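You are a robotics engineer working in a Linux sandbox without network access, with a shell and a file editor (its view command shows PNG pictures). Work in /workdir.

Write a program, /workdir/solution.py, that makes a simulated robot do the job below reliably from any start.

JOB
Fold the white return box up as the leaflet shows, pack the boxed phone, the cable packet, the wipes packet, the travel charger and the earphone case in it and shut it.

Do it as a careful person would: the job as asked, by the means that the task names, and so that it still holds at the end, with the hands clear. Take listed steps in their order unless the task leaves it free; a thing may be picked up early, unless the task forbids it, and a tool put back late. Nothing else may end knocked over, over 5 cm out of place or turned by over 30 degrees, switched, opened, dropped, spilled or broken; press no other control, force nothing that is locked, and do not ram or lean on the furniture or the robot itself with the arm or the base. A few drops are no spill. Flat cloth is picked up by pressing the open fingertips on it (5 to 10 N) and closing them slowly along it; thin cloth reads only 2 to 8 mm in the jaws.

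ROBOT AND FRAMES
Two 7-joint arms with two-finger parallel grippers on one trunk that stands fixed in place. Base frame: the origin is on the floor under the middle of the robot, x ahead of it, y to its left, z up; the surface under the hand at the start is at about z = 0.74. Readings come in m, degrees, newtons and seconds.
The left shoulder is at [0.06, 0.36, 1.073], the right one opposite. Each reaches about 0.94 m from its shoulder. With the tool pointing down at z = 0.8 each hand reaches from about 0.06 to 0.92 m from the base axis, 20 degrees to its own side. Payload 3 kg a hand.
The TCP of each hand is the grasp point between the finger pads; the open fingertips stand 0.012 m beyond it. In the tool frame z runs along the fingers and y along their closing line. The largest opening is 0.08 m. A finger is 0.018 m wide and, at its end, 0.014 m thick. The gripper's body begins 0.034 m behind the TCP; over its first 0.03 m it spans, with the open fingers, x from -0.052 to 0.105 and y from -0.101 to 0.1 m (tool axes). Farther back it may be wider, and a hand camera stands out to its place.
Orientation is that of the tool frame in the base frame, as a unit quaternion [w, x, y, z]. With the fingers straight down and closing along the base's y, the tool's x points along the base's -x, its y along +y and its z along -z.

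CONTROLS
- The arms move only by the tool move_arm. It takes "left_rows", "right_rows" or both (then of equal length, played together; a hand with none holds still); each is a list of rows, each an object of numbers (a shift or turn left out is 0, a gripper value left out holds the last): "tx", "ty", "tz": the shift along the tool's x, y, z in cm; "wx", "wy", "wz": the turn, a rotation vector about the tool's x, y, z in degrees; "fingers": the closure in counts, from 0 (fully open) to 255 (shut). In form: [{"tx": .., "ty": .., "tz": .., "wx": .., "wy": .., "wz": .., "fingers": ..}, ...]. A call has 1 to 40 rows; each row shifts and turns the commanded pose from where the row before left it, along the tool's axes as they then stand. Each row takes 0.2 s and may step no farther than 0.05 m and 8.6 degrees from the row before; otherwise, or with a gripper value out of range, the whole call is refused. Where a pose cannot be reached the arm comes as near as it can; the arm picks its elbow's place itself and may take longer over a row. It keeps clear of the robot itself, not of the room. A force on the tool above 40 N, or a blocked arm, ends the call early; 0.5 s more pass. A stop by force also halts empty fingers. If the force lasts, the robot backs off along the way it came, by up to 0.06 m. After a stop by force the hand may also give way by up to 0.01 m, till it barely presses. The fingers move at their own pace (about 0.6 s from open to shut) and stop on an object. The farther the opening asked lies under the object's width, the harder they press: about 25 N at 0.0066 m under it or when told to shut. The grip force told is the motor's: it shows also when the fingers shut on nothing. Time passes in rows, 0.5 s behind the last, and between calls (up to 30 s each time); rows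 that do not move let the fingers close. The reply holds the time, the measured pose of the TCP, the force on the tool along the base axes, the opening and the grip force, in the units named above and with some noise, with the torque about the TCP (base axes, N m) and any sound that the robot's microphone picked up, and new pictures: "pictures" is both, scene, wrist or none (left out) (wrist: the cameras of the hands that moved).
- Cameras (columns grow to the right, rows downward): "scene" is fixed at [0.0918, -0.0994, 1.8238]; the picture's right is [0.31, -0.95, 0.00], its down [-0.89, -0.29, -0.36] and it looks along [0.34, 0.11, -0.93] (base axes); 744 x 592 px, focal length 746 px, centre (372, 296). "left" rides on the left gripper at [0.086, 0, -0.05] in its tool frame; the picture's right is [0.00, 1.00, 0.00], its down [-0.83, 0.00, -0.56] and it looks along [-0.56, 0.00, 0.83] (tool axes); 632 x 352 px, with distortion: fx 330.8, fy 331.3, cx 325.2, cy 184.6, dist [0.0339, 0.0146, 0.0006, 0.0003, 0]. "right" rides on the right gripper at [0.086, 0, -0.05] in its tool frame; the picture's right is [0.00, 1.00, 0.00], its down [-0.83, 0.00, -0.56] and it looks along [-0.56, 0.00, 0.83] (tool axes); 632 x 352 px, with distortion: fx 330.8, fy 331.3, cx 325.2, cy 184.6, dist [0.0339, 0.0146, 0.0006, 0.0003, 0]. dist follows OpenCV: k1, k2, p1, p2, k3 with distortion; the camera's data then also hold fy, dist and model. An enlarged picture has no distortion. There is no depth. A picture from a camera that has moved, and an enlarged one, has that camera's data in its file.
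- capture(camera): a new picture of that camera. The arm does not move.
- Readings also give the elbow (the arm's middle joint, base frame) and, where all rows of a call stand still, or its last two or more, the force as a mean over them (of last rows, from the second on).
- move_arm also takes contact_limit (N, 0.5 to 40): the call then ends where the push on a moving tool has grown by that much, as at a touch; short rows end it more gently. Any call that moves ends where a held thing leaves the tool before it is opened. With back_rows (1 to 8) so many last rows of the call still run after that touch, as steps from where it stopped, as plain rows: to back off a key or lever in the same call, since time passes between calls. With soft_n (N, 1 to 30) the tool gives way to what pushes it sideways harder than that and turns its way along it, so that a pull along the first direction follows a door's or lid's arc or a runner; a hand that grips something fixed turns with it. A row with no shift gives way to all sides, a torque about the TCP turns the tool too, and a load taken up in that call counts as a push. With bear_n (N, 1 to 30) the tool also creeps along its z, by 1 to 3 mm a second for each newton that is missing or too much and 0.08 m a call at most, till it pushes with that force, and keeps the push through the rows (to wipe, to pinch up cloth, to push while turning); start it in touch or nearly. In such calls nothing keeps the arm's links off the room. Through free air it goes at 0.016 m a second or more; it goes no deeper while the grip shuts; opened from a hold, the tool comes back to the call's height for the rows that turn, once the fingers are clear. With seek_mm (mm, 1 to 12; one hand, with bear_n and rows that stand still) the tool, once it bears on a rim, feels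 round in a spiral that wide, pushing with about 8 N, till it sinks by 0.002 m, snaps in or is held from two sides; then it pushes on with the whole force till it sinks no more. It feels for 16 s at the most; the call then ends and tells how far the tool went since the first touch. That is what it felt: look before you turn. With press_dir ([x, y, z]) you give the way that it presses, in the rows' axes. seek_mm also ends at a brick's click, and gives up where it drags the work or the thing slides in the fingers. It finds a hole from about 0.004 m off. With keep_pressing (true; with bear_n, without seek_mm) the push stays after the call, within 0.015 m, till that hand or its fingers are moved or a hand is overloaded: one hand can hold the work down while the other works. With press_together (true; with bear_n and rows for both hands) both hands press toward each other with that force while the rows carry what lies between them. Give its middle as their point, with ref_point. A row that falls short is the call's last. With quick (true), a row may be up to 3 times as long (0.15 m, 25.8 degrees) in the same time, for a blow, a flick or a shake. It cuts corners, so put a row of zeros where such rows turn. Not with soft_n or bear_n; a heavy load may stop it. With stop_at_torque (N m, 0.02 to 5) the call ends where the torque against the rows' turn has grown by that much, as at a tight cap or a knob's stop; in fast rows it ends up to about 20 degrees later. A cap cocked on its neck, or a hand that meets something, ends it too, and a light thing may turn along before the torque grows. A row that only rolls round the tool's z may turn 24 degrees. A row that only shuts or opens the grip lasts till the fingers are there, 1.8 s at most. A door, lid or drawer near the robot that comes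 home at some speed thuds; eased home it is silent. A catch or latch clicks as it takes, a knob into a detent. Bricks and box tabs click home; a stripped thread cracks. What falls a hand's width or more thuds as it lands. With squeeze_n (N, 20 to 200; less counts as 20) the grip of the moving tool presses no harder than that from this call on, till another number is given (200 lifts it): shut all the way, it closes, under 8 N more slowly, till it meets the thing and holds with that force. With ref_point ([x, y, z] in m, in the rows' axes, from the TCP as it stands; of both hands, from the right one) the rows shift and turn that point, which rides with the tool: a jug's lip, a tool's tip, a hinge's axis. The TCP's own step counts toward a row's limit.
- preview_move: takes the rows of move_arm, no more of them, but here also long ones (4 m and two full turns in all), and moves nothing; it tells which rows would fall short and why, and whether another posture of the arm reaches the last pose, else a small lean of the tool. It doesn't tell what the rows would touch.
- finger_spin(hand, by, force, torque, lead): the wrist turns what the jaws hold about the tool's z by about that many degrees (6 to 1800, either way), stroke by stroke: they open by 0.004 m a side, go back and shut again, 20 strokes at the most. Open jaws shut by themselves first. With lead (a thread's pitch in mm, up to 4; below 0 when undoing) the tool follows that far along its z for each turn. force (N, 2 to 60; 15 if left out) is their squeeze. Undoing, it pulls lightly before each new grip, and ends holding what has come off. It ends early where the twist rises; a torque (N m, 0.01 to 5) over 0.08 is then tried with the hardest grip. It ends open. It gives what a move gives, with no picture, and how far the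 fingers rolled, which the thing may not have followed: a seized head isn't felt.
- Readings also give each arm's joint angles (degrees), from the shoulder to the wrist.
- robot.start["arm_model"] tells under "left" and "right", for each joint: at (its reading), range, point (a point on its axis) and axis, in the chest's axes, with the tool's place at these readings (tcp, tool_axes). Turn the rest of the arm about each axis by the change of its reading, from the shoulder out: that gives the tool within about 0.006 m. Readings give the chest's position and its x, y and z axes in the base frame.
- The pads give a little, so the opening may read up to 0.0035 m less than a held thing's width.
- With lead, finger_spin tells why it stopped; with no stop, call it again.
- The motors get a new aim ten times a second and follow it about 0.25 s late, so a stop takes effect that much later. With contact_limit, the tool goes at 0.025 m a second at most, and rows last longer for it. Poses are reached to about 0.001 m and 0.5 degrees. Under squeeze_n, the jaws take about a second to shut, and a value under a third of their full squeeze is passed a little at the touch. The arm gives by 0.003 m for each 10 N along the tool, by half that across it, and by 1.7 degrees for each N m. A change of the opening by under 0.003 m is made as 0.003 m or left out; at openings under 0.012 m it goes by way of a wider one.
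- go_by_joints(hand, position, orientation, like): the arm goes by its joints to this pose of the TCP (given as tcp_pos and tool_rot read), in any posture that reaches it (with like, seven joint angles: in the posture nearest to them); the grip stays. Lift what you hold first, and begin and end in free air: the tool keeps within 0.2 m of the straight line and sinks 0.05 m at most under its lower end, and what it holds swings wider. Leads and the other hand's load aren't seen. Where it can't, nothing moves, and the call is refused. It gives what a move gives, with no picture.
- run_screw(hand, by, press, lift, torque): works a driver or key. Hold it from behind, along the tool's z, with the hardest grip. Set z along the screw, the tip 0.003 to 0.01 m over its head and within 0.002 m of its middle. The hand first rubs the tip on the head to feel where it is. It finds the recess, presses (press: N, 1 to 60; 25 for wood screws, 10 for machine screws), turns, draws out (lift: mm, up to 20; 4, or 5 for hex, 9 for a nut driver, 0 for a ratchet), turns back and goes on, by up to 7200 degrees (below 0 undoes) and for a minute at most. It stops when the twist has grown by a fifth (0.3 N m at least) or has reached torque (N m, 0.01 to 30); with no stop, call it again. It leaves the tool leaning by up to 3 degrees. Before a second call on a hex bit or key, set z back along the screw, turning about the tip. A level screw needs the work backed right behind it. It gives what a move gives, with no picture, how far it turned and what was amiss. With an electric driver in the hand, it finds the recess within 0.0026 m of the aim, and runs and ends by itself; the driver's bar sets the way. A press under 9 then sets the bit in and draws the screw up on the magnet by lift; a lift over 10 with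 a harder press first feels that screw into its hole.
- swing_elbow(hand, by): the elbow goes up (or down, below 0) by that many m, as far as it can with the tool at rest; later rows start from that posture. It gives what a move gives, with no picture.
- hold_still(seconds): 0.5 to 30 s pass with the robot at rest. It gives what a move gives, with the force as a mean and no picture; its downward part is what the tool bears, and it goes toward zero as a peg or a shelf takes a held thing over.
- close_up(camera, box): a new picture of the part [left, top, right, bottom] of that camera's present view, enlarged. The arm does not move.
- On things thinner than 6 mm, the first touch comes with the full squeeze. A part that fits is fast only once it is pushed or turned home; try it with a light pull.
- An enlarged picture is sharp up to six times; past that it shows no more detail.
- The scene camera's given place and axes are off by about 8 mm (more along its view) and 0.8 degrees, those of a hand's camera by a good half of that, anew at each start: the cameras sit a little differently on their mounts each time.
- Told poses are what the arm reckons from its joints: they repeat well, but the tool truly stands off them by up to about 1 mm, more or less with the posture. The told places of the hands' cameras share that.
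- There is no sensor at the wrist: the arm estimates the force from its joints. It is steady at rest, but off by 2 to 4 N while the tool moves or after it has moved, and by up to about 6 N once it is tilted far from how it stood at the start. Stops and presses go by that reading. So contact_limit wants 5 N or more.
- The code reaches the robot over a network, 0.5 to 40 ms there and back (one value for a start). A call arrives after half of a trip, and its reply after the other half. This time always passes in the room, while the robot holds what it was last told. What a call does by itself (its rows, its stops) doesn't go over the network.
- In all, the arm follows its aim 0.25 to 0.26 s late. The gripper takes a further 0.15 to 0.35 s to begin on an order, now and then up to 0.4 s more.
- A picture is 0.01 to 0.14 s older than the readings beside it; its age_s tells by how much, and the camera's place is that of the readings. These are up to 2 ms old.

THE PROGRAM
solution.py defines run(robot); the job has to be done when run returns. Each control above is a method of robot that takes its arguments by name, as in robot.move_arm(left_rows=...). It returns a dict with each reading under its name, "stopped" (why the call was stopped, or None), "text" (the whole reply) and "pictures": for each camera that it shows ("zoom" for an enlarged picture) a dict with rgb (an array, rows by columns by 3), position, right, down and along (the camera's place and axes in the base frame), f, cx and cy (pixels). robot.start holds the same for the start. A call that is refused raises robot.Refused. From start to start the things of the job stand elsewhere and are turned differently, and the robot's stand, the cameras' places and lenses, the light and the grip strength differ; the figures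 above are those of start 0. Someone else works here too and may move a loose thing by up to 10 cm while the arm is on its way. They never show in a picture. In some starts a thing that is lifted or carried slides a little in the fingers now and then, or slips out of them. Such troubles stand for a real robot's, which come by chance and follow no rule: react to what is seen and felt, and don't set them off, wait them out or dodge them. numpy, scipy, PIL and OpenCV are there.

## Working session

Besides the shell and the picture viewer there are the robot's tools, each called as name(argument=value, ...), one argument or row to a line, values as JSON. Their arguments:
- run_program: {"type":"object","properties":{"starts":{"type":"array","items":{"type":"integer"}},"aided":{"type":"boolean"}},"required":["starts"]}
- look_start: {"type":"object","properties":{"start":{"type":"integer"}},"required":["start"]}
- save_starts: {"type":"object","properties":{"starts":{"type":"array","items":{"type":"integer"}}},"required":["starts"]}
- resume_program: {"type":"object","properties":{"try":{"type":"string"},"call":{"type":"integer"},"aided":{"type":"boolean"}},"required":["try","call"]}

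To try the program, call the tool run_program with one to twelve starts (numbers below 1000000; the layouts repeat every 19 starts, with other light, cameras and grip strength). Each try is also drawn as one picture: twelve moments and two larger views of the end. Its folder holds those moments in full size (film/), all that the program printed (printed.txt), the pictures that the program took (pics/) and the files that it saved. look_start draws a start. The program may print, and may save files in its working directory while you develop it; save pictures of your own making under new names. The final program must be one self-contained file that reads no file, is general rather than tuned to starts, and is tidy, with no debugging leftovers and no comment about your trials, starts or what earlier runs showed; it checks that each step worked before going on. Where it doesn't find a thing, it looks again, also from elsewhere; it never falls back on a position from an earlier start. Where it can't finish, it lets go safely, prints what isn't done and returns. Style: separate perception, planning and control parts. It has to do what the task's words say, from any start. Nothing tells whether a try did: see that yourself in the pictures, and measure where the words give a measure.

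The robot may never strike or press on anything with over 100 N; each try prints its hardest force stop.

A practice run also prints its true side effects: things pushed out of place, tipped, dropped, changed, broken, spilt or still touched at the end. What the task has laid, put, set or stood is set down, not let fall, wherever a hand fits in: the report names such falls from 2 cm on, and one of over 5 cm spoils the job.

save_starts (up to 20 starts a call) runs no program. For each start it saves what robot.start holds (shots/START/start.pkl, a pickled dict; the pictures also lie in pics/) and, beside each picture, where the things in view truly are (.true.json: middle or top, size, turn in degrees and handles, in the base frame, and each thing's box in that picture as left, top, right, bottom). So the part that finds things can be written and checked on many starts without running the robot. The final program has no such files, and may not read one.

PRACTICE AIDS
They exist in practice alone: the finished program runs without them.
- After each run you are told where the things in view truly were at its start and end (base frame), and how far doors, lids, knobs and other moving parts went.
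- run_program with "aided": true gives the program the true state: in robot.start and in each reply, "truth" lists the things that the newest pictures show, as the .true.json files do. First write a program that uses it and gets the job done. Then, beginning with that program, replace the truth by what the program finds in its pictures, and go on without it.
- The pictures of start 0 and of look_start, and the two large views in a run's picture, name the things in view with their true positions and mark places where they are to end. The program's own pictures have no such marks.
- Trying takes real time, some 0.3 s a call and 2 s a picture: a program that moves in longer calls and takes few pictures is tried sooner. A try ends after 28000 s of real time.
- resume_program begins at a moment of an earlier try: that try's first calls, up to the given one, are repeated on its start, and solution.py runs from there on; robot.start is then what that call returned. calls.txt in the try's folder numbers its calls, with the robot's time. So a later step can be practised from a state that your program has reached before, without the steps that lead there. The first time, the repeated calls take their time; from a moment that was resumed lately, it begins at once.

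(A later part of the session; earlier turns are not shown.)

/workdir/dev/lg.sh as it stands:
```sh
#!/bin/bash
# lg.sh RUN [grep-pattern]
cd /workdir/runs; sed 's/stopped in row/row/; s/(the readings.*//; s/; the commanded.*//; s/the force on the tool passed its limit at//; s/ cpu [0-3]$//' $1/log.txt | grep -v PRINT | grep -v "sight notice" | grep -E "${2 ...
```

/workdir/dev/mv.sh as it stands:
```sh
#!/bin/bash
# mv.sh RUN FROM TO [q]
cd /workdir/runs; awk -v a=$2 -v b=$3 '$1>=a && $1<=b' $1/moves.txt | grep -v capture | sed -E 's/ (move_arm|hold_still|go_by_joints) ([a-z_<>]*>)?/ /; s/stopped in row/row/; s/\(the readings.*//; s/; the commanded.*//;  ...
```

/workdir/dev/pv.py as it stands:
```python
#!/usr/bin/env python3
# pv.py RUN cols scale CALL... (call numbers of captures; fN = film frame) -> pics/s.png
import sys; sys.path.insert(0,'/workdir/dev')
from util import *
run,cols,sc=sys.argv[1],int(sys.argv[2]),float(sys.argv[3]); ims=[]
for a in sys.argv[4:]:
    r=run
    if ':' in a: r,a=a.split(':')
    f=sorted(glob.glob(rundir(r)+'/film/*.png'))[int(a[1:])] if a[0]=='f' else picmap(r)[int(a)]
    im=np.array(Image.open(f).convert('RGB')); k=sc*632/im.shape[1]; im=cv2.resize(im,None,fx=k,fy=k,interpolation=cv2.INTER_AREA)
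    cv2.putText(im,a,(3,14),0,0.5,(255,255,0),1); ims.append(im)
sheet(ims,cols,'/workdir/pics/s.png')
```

resume_program(
  try="054_start3",
  call=452,
  aided=true,
)

```text
start 3: the program ran to its end; ended at 874 s after 164 calls; force stops 2, the hardest at 40 N; side effects: rb cable was dropped, not set down; cable packet was let fall 5 cm into its place; earphone case was let fall 3 cm into its place; picture: runs/060_start3/film.png
truly, at the start (base frame, m): white return box middle [0.659, 0.028, 0.741], turned -175.0 degrees; boxed phone middle [0.47, 0.34, 0.748], turned 66.0 degrees; white return box inside top [0.659, 0.027, 0.743], turned -175.0 degrees; cable packet middle [0.443, 0.12, 0.75], turned 137.0 degrees; wipes packet middle [0.667, -0.501, 0.749], turned 50.0 degrees; travel charger middle [0.496, -0.298, 0.751], turned -125.0 degrees; earphone case middle [0.484, -0.466, 0.751], turned -98.0 degrees; white return box wall top middle [0.647, 0.166, 0.741], turned to -0.0 degrees (shut 90.0, open 0.0); white return box inner wall middle [0.645, 0.195, 0.741], turned to -0.0 degrees (shut 90.0, open 0.0); white return box front wall middle [0.65, 0.136, 0.741], turned to -0.0 degrees (shut 90.0, open 0.0); white return box right front ear middle [0.522, 0.125, 0.741], turned to -0.0 degrees (shut 90.0, open 0.0); white return box left front ear middle [0.777, 0.146, 0.741], turned to -0.0 degrees (shut 90.0, open 0.0); white return box right side middle [0.531, 0.018, 0.741], turned to 0.0 degrees (shut 90.0, open 0.0); white return box left side middle [0.786, 0.039, 0.741], turned to 0.0 degrees (shut 90.0, open 0.0); white return box right lid wing middle [0.559, -0.195, 0.741], turned to 0.0 degrees (shut 90.0, open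 0.0); white return box back wall middle [0.668, -0.079, 0.741], turned to -0.0 degrees (shut 90.0, open 0.0)
truly, at the end (base frame, m): white return box middle [0.584, 0.02, 0.741], turned -179.0 degrees; boxed phone middle [0.47, 0.34, 0.748], turned 66.0 degrees; white return box inside top [0.584, 0.018, 0.743], turned -179.0 degrees; cable packet middle [0.553, -0.083, 0.762], turned -163.0 degrees; wipes packet middle [0.602, 0.058, 0.752], turned 91.0 degrees; travel charger middle [0.51, -0.002, 0.754], turned -92.0 degrees; earphone case middle [0.655, 0.052, 0.764], turned 89.0 degrees; white return box lid flap middle [0.588, -0.246, 0.857], turned to 58.5 degrees (shut 90.0, open 0.0); white return box right lid wing middle [0.489, -0.173, 0.817], turned to 88.3 degrees (shut 90.0, open 0.0); white return box lid middle [0.587, -0.179, 0.797], turned to 8.4 degrees (shut 90.0, open 0.0); white return box left lid wing middle [0.685, -0.17, 0.817], turned to 86.5 degrees (shut 90.0, open 0.0); white return box wall top middle [0.583, 0.098, 0.795], turned to 86.7 degrees (shut 90.0, open 0.0)
truly, parts that move: white return box wall top turns from 90 (shut) to 0 (open) degrees: -0 at the start, -0.5 to 86.9 on the way, 86.7 at the end; white return box inner wall turns from 90 (shut) to 0 (open) degrees: -0 at the start, -0 to 125.5 on the way, 92.6 at the end; white return box front wall turns from 90 (shut) to 0 (open) degrees: -0 at the start, -0.1 to 90.5 on the way, 89.5 at the end; white return box right front ear turns from 90 (shut) to 0 (open) degrees: -0 at the start, -15.2 to 154.1 on the way, 89.6 at the end; white return box left front ear turns from 90 (shut) to 0 (open) degrees: -0 at the start, -27.8 to 152.9 on the way, 89.6 at the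 end; white return box right side turns from 90 (shut) to 0 (open) degrees: 0 at the start, 0 to 151.2 on the way, 89 at the end; white return box left side turns from 90 (shut) to 0 (open) degrees: 0 at the start, 0 to 148.3 on the way, 89 at the end; white return box right lid wing turns from 90 (shut) to 0 (open) degrees: 0 at the start, 0 to 150.3 on the way, 88.3 at the end
Trouble packing the wipes packet: dropped on purpose.
Trouble packing the earphone case: dropped on purpose.
Trouble packing the earphone case: there is no way to move the earphone case.
Trouble packing the earphone case: there is no way to move the earphone case.
Trouble packing the earphone case: there is no way to move the earphone case.
Trouble packing the earphone case: there is no way to move the earphone case.
Trouble packing the earphone case: there is no way to move the earphone case.
Trouble packing the earphone case: there is no way to move the earphone case.
Trouble packing the earphone case: there is no way to move the earphone case.
The earphone case stays where it has fallen, in the box.
Trouble packing the travel charger: dropped on purpose.
Trouble packing the cable packet: dropped on purpose.
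Trouble packing the cable packet: there is no way to move the cable packet.
Trouble packing the cable packet: there is no way to move the cable packet.
Trouble packing the cable packet: there is no way to move the cable packet.
Trouble packing the cable packet: there is no way to move the cable packet.
Trouble packing the cable packet: there is no way to move the cable packet.
Trouble packing the cable packet: there is no way to move the cable packet.
Trouble packing the cable packet: there is no way to move the cable packet.
Stopped: no success in packing the cable packet. Not done: pack the cable packet; pack the boxed phone; shut the box.
```

```bash
cd /workdir/dev; sed -i 's/ | grep -v PRINT//' lg.sh; ./lg.sh 060_start3 . 175 | sed 's/sight sight/sight/' | uniq
```

```text
452 t646 == pack the wipes packet
463 t664 sight move_thing wipes packet err[0.1 -1.9] -0.0 whole 1.00 lv 0 mf 0.2 true in box [-73.5 520.6 9.0] 48.9
467 t670 put wipes packet right [0.67 -0.50 49.99] -> [0.66 -0.39 51.05] lean 30
473 t677 sight put wipes packet err[-0.1 -2.3] 0.1 whole 1.00 lv 0 mf 0.2 true in box [-67.6 410.5 9.0] 49.9
479 t685 sight move_thing wipes packet err[1.5 -0.5] 0.3 whole 1.00 lv 0 mf 0.2 true in box [-67.6 410.5 9.0] 49.9
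483 t690 put wipes packet right [0.66 -0.39 51.35] -> [0.60 0.06 271.13] lean 0
488 t700 sight find_fallen wipes packet err[-0.0 -1.4] 0.4 whole 1.00 lv 3 mf 0.1 true in box [-0.5 10.1 12.0] -70.1
488 t700 PRINT Trouble packing the wipes packet: dropped on purpose.
497 t712 sight move_thing wipes packet err[-0.1 1.9] 0.1 whole 1.00 lv 3 mf 0.1 true in box [-0.5 10.1 12.0] -70.1
501 t718 put wipes packet left [0.58 0.01 111.09] -> [0.60 0.06 271.13] lean 0
504 t722 look move_thing moved 2 err[0.6 0.2] 0.1 
509 t730 sight put wipes packet err[0.6 2.0] 0.2 whole 1.00 lv 3 mf 0.2 true in box [-19.4 -37.9 12.0] 89.9
509 t730 == pack the earphone case
515 t738 sight move_thing earphone case err[1.3 -0.9] 0.1 whole 1.00 lv 0 mf 0.2 true in box [108.8 483.7 11.0] 80.9
519 t744 put earphone case right [0.49 -0.47 82.08] -> [0.65 0.04 271.12] lean 0
524 t752 sight find_fallen earphone case err[-5.6 0.4] 1.9 whole 1.00 lv 14 mf 0.6 true in box [-72.3 -30.8 24.0] 87.9
524 t752 PRINT Trouble packing the earphone case: dropped on purpose.
526 t754 PRINT Trouble packing the earphone case: there is no way to move the earphone case.
528 t757 PRINT Trouble packing the earphone case: there is no way to move the earphone case.
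530 t760 PRINT Trouble packing the earphone case: there is no way to move the earphone case.
532 t763 PRINT Trouble packing the earphone case: there is no way to move the earphone case.
534 t766 PRINT Trouble packing the earphone case: there is no way to move the earphone case.
536 t768 PRINT Trouble packing the earphone case: there is no way to move the earphone case.
538 t771 PRINT Trouble packing the earphone case: there is no way to move the earphone case.
540 t774 PRINT The earphone case stays where it has fallen, in the box.
540 t774 == pack the travel charger
547 t783 sight move_thing travel charger err[-0.6 -2.3] 0.4 whole 1.00 lv 0 mf 0.6 true in box [139.5 363.1 11.0] 55.9
551 t788 put travel charger right [0.45 -0.35 57.41] -> [0.51 -0.00 271.12] lean 0
556 t798 sight find_fallen travel charger err[-1.5 -0.1] 0.4 whole 1.00 lv 3 mf 0.7 true in box [59.8 19.6 14.0] 89.9
556 t798 PRINT Trouble packing the travel charger: dropped on purpose.
566 t810 sight move_thing travel charger err[-2.3 -3.6] 4.5 whole 1.00 lv 7 mf 0.6 true in box [59.8 19.6 14.0] 89.9
570 t815 put travel charger right [0.52 -0.00 95.54] -> [0.51 -0.00 271.12] lean 0
573 t821 look move_thing moved 1 err[0.1 -0.2] 0.0 ear++ 90/86
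578 t828 sight put travel charger err[-151.3 3.3] 2.3 whole 0.50 lv 3 mf 2.3 true in box [74.3 20.9 14.0] 87.0
578 t828 == pack the cable packet
586 t839 sight move_thing cable packet err[-0.5 1.4] 0.5 whole 1.00 lv 0 mf 0.2 true in box [-6.4 -291.7 10.0] -45.0
590 t844 put cable packet left [0.58 0.31 136.52] -> [0.53 0.04 181.03] lean 0
595 t851 sight find_fallen cable packet err[-0.0 1.8] 0.7 whole 1.00 lv 11 mf 0.3 true in box [32.7 102.6 22.0] 16.0
595 t851 PRINT Trouble packing the cable packet: dropped on purpose.
598 t853 PRINT Trouble packing the cable packet: there is no way to move the cable packet.
600 t856 PRINT Trouble packing the cable packet: there is no way to move the cable packet.
602 t858 PRINT Trouble packing the cable packet: there is no way to move the cable packet.
604 t860 PRINT Trouble packing the cable packet: there is no way to move the cable packet.
606 t862 PRINT Trouble packing the cable packet: there is no way to move the cable packet.
608 t865 PRINT Trouble packing the cable packet: there is no way to move the cable packet.
610 t867 PRINT Trouble packing the cable packet: there is no way to move the cable packet.
612 t870 PRINT Stopped: no success in packing the cable packet. Not done: pack the cable packet; pack the boxed phone; shut the box.
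616 t874 end cpu 26 side+ 89 side- 89 front 90 top 87 inner 93 back 21 lid 8 flap 58 wing+ 88 wing- 86 ear++ 86 ear+- 90 ear-+ 90 ear-- 90
```

```bash
cd /workdir/dev; python3 pv.py 060_start3 2 0.9 524 595 578 612 2>&1 | tail -1
```

```text
KeyError: 612
```

View /workdir/pics/s.png

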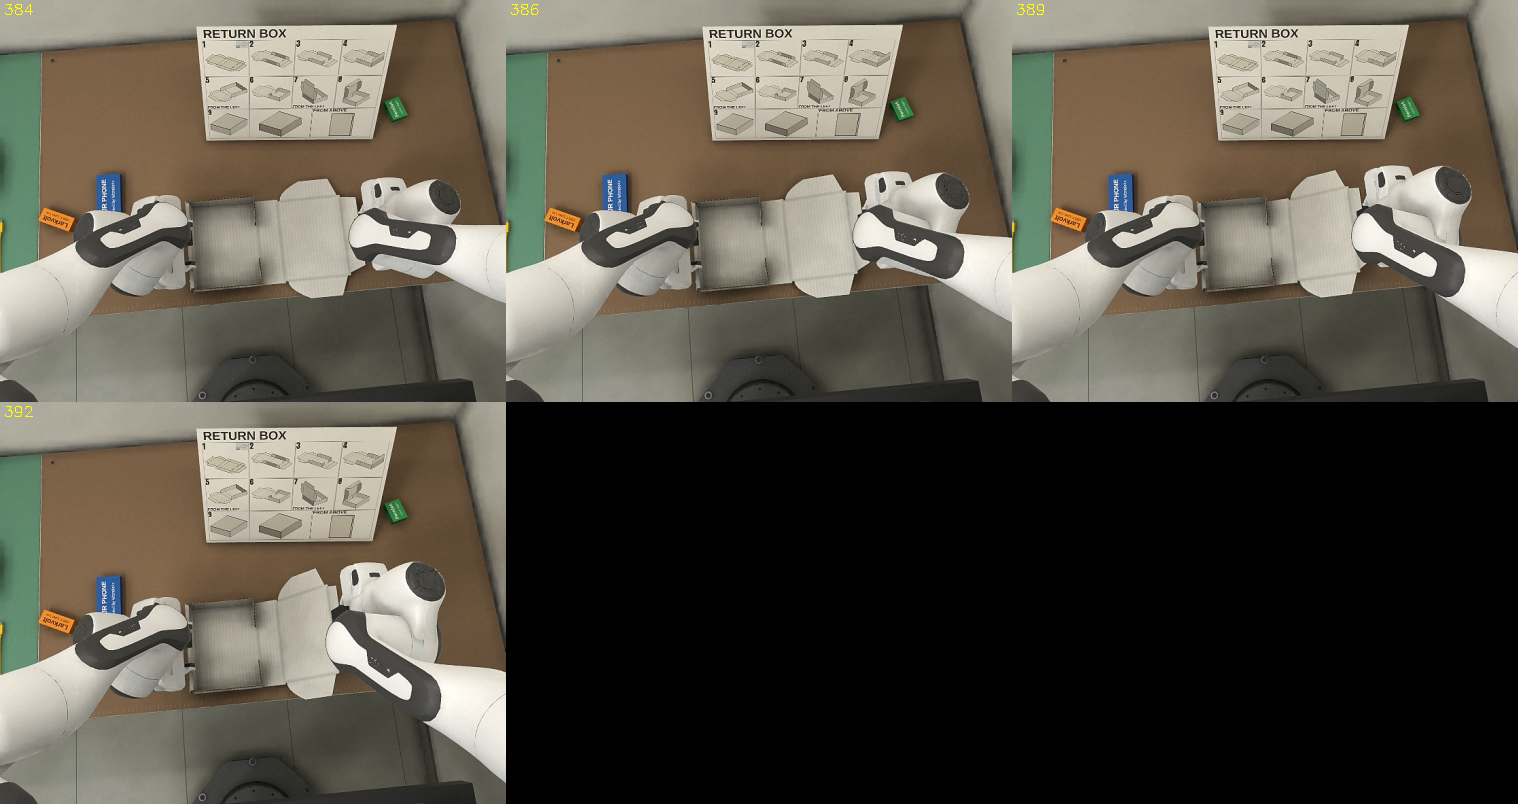

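```bash
cd /workdir/dev; python3 pv.py 060_start3 2 0.85 524 595 578 566 2>&1 | tail -1; ./mv.sh 060_start3 552 578 | grep -v swing | cut -c1-130 | head -8
```

```text
552 t795.1 put r [71.0 20.9 87.4] F[-0 -1 -1] w45.6
553 t795.8 put r [97.9 20.5 87.2] F[-1 -2 -2] w45.6
554 t796.9 put r [98.4 19.8 87.2] F[-1 -1 -1] w51.3
555 t798.2 find_fallen r [98.3 19.8 140.0] F[-0 -1 -2] w79.9
557 t799.2 let_go l [127.2 -312.6 410.2] F[-1 2 1] w79.9
558 t799.9 let_go r [98.3 19.8 140.0] F[-0 -1 -2] w79.9
559 t800.8 rise r [98.2 19.8 155.8] F[-1 -0 -2] w79.9
565 t810.0 move_thing r [61.5 19.5 109.2] F[-2 -0 0] w59.8
```

View /workdir/pics/s.png

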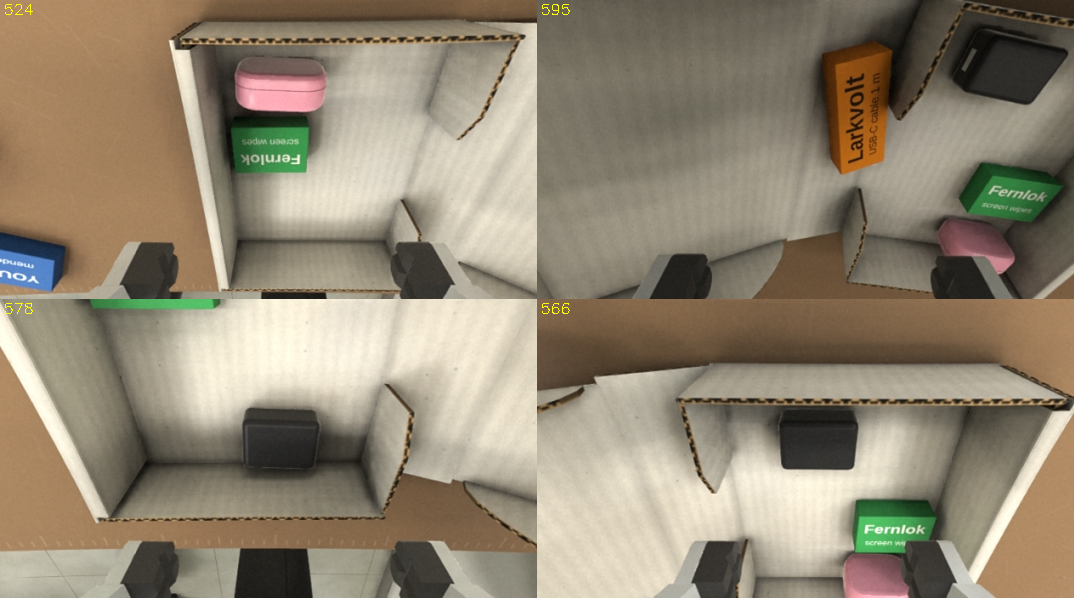

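```bash
cd /workdir/dev; wc -l src/*
```

```text
   108 src/0_head.py
   157 src/1_models.py
   155 src/2_arm.py
   446 src/3_see.py
   501 src/4_plan.py
    80 src/5_arms.py
   232 src/6_work.py
   240 src/7_fold.py
   325 src/8_job.py
  2244 total
```

```bash
cd /workdir/dev; cat src/8_job*
```

```text
# ======================================================================================
# Control: moving the things and the blank, and the job as a whole
# ======================================================================================

Transfer = namedtuple('Transfer', 'grip target floor')
HOVER = 0.085


class Job(Folder):

    # ---- finding everything ----

    def survey(self):
        self.arms.move({hand: [self.arms.aims[hand].at_height(1.2).opened(OPEN)] for hand in HANDS})
        views = []
        for number in (1, 0, 2, 3):
            self.arms.move({hand: [outlook(hand, number)] for hand in HANDS})
            views += [self.eyes.view(hand) for hand in HANDS]
            if number != 1:
                self.eyes.learn_colours(views)
                self.box = self.eyes.find_blank(views[-4:])
                if self.box:
                    self.room = find_room(views)
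                    self.planner, self.eyes.table_edge = Planner(self.room), self.room.near
                    return
        raise Failed('the flat box is not in sight')

    def calibrate(self):
        """Look at the flat blank from several sides, to learn how the cameras sit on the hands."""
        views = []
        for hand, y, own in ((self.front_hand, -0.1, -Y), (self.lid_hand, 0.2, Y)):
            for shift, z, camera in ((0.1 * self.near, 0.16, self.near), (0.05 * own, 0.12, own), (0 * own, 0.2, own),
                                     (0.08 * self.near, 0.2, -self.near)):
                pose = Pose(vec(0, y, z) + shift, tool(camera), OPEN).to_base(self.box.frame)
                if self.planner.room_for(hand, [pose], self.arms.posture(OTHER[hand])) >= EASY:
                    self.travel(hand, [pose])
                    views.append(self.eyes.view(hand))
            self.retire(hand)
            views.append(self.eyes.view(hand))
        box = self.eyes.calibrate(views, self.box)
        if not box:
            self.survey()
            raise Failed('the pictures of the flat box do not agree')
        self.box = box

    def search(self, names):
        """Look for these things all over the table and in the box."""
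        found = {name: [] for name in names}
        for number in range(len(OUTLOOKS)):
            for hand in HANDS:
                self.retire(hand, number)
            for view in [self.eyes.view(hand) for hand in HANDS]:
                for name in names:
                    seen = sight_thing(view, name, self.room.bears, fallen=name in self.fallen)
                    found[name] += [seen] if seen and seen.whole > 0.55 else []
            if all(any(s.whole > 0.9 for s in sightings) for sightings in found.values()):
                break
        for name, sightings in found.items():
            if not sightings:
                raise Failed('the %s is not in sight' % name)
            self.note(name, min(sightings, key=lambda s: s.misfit + 0.01 * (1 - s.whole)))

    # ---- moving a thing ----

    def has_room(self, hand, poses, least=EASY):
        return self.planner.room_for(hand, poses) >= least

    def carry_way(self, name, transfer, least):
        """The poses that carry a thing to above its target with the `least` margin for the arm, or None."""
        grip, source, obstacles = transfer.grip, self.things[name], self.obstacles(name)
        start, end = grip.at(source, self.level(name)), grip.at(transfer.target, transfer.floor)
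        if self.has_room(grip.hand, [start], least) and self.has_room(grip.hand, [end], least):
            for path in carry_ways(self.room, self.box, grip, THINGS[name], start, end, obstacles):
                if self.has_room(grip.hand, [start.shifted(UP * HOVER), start, *path, end], least):
                    return path
        return None

    def free_grips(self, name, spans, offset=0.0, attitudes=ATTITUDES[:1]):
        """The grips that leave the fingers room round the thing, those of the nearer hand first."""
        frame, obstacles = self.things[name], self.obstacles(name)
        for hand in sorted(HANDS, key=lambda hand: -SIDE[hand] * frame.y)[:1 if abs(frame.y) > 0.3 else 2]:
            for spare in (0.024, 0.014, 0.007)[:3 if name in self.fallen else 1]:
                for grip in grips(name, frame, hand, spans, offset, attitudes, spare):
                    if min(grip.at(frame, self.level(name) + z).gap(obstacles) for z in (0, 0.03, 0.06)) > 0.5 * MM:
                        yield grip

    def into_box(self, name):
        """Transfers that put a thing in its slot."""
        slot = SLOTS[name]
        x, y, yaw = slot_frame(name, self.box.frame)
        return [Transfer(grip, Frame(x, y, yaw + 180 * (k < 0)), BOARD)
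                for k in (1, -1) for grip in self.free_grips(name, [slot.span], k * slot.offset)]

    def onto_table(self, name, zones):
        """Transfers that put a thing on a free place outside these zones."""
        def handy(place):
            hand = 'left' if place.y > 0 else 'right'
            return any(self.has_room(hand, [grip.at(place)]) for grip in grips(name, place, hand, [SLOTS[name].span]))

        frame = self.things[name]
        zones = zones + [THINGS[other].footprint(place) for other, place in self.things.items() if other != name]
        places = list(itertools.islice(filter(handy, parking_places(self.room, name, frame, zones)), 8))
        choices = [grip for grip in self.free_grips(name, (1, 0), attitudes=ATTITUDES)
                   if self.has_room(grip.hand, [grip.at(frame, self.level(name))], TIGHT / 2)]
        return [Transfer(grip, place, 0.0) for grip in choices for place in places]

    def move_thing(self, name, transfers):
        """Go for a thing and, unless it has been moved, make the first workable transfer; tell whether there is one."""
        def crosses(transfer):
            return min(SIDE[transfer.grip.hand] * place.y for place in (self.things[name], transfer.target)) < -0.13

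        options = ((transfer, self.carry_way(name, transfer, least)) for crossing in (False, True)
                   for least in (EASY, TIGHT / 2) for transfer in transfers if crosses(transfer) == crossing)
        transfer, path = next((option for option in options if option[1]), (None, None))
        if not transfer:
            return False
        grip, source = transfer.grip, self.things[name]
        start = grip.at(source, self.level(name))
        self.retire(OTHER[grip.hand])
        self.travel(grip.hand, [start.shifted(UP * HOVER), start, *path, grip.at(transfer.target, transfer.floor)])
        self.arms.move({grip.hand: [start.shifted(UP * HOVER)]})
        self.sight(grip.hand, name)
        if (np.linalg.norm(self.things[name].origin - source.origin) < 0.015
                and abs(wrap(self.things[name].yaw - source.yaw)) < 10):
            self.take(name, grip)
            self.put(name, transfer, path)
        return True

    def sight(self, hand, name):
        """Find a thing anew from where the hand is, or else from afar."""
        frame, level, view = self.things[name], self.level(name), self.eyes.view(hand)
        view.hide_box(self.box, frame.origin + UP * (level + THINGS[name].size[2]))
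        seen, there = self.sight_nearby(view, name), lies_at(view, name, frame, level)
        if seen and not (there and (seen.misfit > 1.3 * MM or np.linalg.norm(seen.frame.origin - frame.origin) > 0.02)):
            self.note(name, seen)
        elif not there:
            self.search([name])

    def take(self, name, grip):
        hand, pose = grip.hand, grip.at(self.things[name], self.level(name))
        self.arms.move({hand: [pose.shifted(UP * 0.045), pose.shifted(UP * 0.022)]})
        self.arms.move({hand: [pose]}, contact_limit=8)
        self.arms.move({hand: [STILL.opened(0)]}, squeeze_n=35)
        self.arms.wait(0.5)
        if not self.holds(grip):
            raise Failed('the fingers did not close on the %s' % name)

    def holds(self, grip):
        return grip.width - 6 * MM < self.arms.pose(grip.hand).opening < grip.widest + 3 * MM

    def put(self, name, transfer, path):
        """Carry the held thing along a path and set it down; if that fails, set it back where it was."""
        grip, hand = transfer.grip, transfer.grip.hand
        start, target = self.arms.aims[hand], transfer.target
        try:
            self.arms.move({hand: [start.at_height(path[0].position[2]), *path[1:]]})
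            if transfer.floor:
                found = locate_box([self.eyes.view(eye) for eye in HANDS], self.box)
                if not found:
                    raise Failed('the box is not in sight')
                self.box = found
                x, y, yaw = slot_frame(name, self.box.frame)
                target = Frame(x, y, target.yaw + wrap(yaw - target.yaw, 180))
            self.set_down(name, grip, target)
        except Failed:
            if self.holds(grip):
                self.arms.move({hand: carry_path([self.arms.aims[hand], start], grip, THINGS[name], self.obstacles(name))})
                self.set_down(name, grip, self.things[name])
            else:
                self.find_fallen(hand, name)
            raise
        self.arms.move({hand: [self.arms.aims[hand].shifted(UP * HOVER), STILL.opened(OPEN)]})
        self.sight(hand, name)

    def set_down(self, name, grip, place):
        hand, end = grip.hand, grip.at(place, self.floor_under(place)).opened(None)
        self.arms.move({hand: [end.at_height(self.arms.aims[hand].position[2])]})
        self.arms.attempt({hand: [end.shifted(-UP * MM)]}, contact_limit=8)
        if not self.holds(grip) or self.arms.pose(hand).position[2] > end.position[2] + 0.03:
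            raise Failed('the %s did not come down' % name)
        self.arms.move({hand: [STILL.opened(grip.widest + 6 * MM), STILL]})
        self.things[name] = place
        self.fallen.pop(name, None)

    def find_fallen(self, hand, name):
        """Look from above for a thing that has just slipped from the hand."""
        pose = self.arms.pose(hand)
        self.things[name] = Frame(*pose.position[:2], self.things[name].yaw)
        self.fallen[name] = self.floor_under(self.things[name])
        self.arms.move({hand: [pose.at_height(max(pose.position[2], TABLE_Z + 0.14)).opened(OPEN), STILL, STILL]})
        self.sight(hand, name)

    def park(self, name, zones):
        """Put a thing aside, outside these zones; or first its neighbour, if that leaves the fingers no room."""
        def gap(other):
            return polygon_gap(THINGS[name].footprint(self.things[name]), THINGS[other].footprint(self.things[other]))

        neighbours = [other for other in self.things if other != name and other not in self.packed and gap(other) < 0.04]
        if not any(self.move_thing(one, self.onto_table(one, zones)) for one in [name, *sorted(neighbours, key=gap)]):
            raise Failed('there is no way to move the %s' % name)

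    def pack(self, name):
        def action():
            self.planner = Planner(self.room, self.box.points(family('lid'))[::4])
            if not self.move_thing(name, self.into_box(name)):
                self.park(name, [self.box.frame.to_base(BLANK)])

        def inside():
            x, y, _ = self.box.frame.from_base(THINGS[name].footprint(self.things[name])).T
            return np.abs(x).max() < 0.0935 and y.min() > -0.0685 and y.max() < 0.078 and self.level(name) < 0.028

        self.release()
        try:
            self.insist('packing the %s' % name, action, lambda: inside() and name not in self.fallen, 8)
        except Failed:
            if not inside():
                raise
            print('The %s stays where it has fallen, in the box.' % name)
        self.packed.append(name)
        self.planner = Planner(self.room)

    # ---- moving the blank ----

    def make_room(self):
        """Put aside the things that lie where the blank has to go or the fingers have to work."""
        def in_the_way():
            frames = frames_between(self.box.frame, work_frame(self.room, self.box.frame), 6)
            zones = [frame.to_base(BLANK) for frame in (*frames, wings_frame(self.room, self.box.frame))]
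            for name, frame in self.things.items():
                gaps = [polygon_gap(THINGS[name].footprint(frame), zone) for zone in zones]
                if min(gaps[-2:]) < 0.035 or min(gaps) < 0.012:
                    return name, zones
            return None

        self.insist('making room', lambda: self.park(*in_the_way()), lambda: not in_the_way(), 12)

    def cage_choice(self, frames):
        """The corners and the ways for the cameras that leave the arms most room all along these frames."""
        hands, best = (self.front_hand, self.lid_hand), (TIGHT, None)
        pushing = 1 if frames[0].from_base(frames[-1].to_base(0.281 * Y))[0] > 0 else -1
        for k, *cameras in itertools.product((pushing, -pushing), (-Y, self.near), (Y, self.near)):
            margin = min(self.planner.room_for(hand, cage_way(pose, frames))
                         for hand, pose in zip(hands, cage(k, cameras, 6 * MM)))
            best = max(best, (margin, (k, cameras)), key=lambda choice: choice[0])
            if margin >= -3 * MM:
                break
        if not best[1]:
            raise Failed('the hands have no room to move the box')
        return best[1]

    def shift_blank(self):
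        """Slide the flat blank to the work place between two fingers that stand in opposite corners."""
        self.make_room()
        hands, target = (self.front_hand, self.lid_hand), work_frame(self.room, self.box.frame)
        frames = frames_between(self.box.frame, target, 4)
        k, cameras = self.cage_choice(frames)
        for hand in hands:
            self.retire(hand)
        for hand, pose in zip(hands, cage(k, cameras, 6 * MM)):
            self.travel(hand, cage_way(pose, frames))
        self.box = locate_box([self.eyes.view(hand) for hand in hands], self.box) or self.box
        if np.linalg.norm(self.box.frame.origin - frames[0].origin) > 0.015:
            raise Failed('the box has been moved')

        def slide(gap, height, frames, step):
            self.arms.move({hand: [pose.shifted(UP * height).to_base(frame) for frame in frames]
                            for hand, pose in zip(hands, cage(k, cameras, gap))}, step)

        for gap, height, step in ((6, 50, 15), (6, 5, 15), (6, 0, 1.5), (0, 0, 2)):
            slide(gap * MM, height * MM, [self.box.frame], step * MM)
        reach = np.abs(target.to_base(BLANK) - self.box.frame.to_base(BLANK)).max()
        slide(0, 0, frames_between(self.box.frame, target, 3 + int(reach / 0.008)), 0.01)
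        self.box = self.box.moved(target)
        slide(4 * MM, 0, [target], 0.01)
        slide(4 * MM, 0.05, [target], 0.04)
        self.inspect()

    def place_blank(self):
        def done():
            target = work_frame(self.room, self.box.frame)
            return np.abs(target.to_base(BLANK) - self.box.frame.to_base(BLANK)).max() < 0.015

        self.insist('moving the flat box', self.shift_blank, done)
        self.make_room()

    # ---- the job ----

    def steps(self):
        return [('find the box', self.survey),
                ('set up the cameras', lambda: self.insist('setting up the cameras', self.calibrate)),
                ('find the things', lambda: self.search(THINGS)),
                ('lay the flat box between the hands', self.place_blank),
                ('fold the sides up', self.fold_sides),
                ('fold the front ears in', lambda: self.fold_ears(-1, ON_LID)),
                ('raise the front wall', self.raise_front_wall),
                ('roll the front wall over and lock it', self.lock_front_wall),
                ('fold the back ears in', lambda: self.fold_ears(1, ON_WALL)),
                ('raise the back wall and the lid', self.raise_lid),
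                ("fold the lid's wings and flap", self.fold_lid_rims),
                *(('pack the ' + name, lambda name=name: self.pack(name)) for name in THINGS),
                ('shut the box', self.shut)]

    def withdraw(self):
        if self.planner:
            self.let_go()
            for hand in HANDS:
                self.retire(hand)


def run(robot):
    job = Job(robot)
    steps = job.steps()
    try:
        while steps:
            steps[0][1]()
            steps.pop(0)
        print('The box is folded, packed and shut.')
    except Failed as failure:
        print('Stopped: %s. Not done: %s.' % (failure, '; '.join(name for name, _ in steps)))
    try:
        job.withdraw()
    except Failed as failure:
        print('The hands could not be taken away: %s.' % failure)
```

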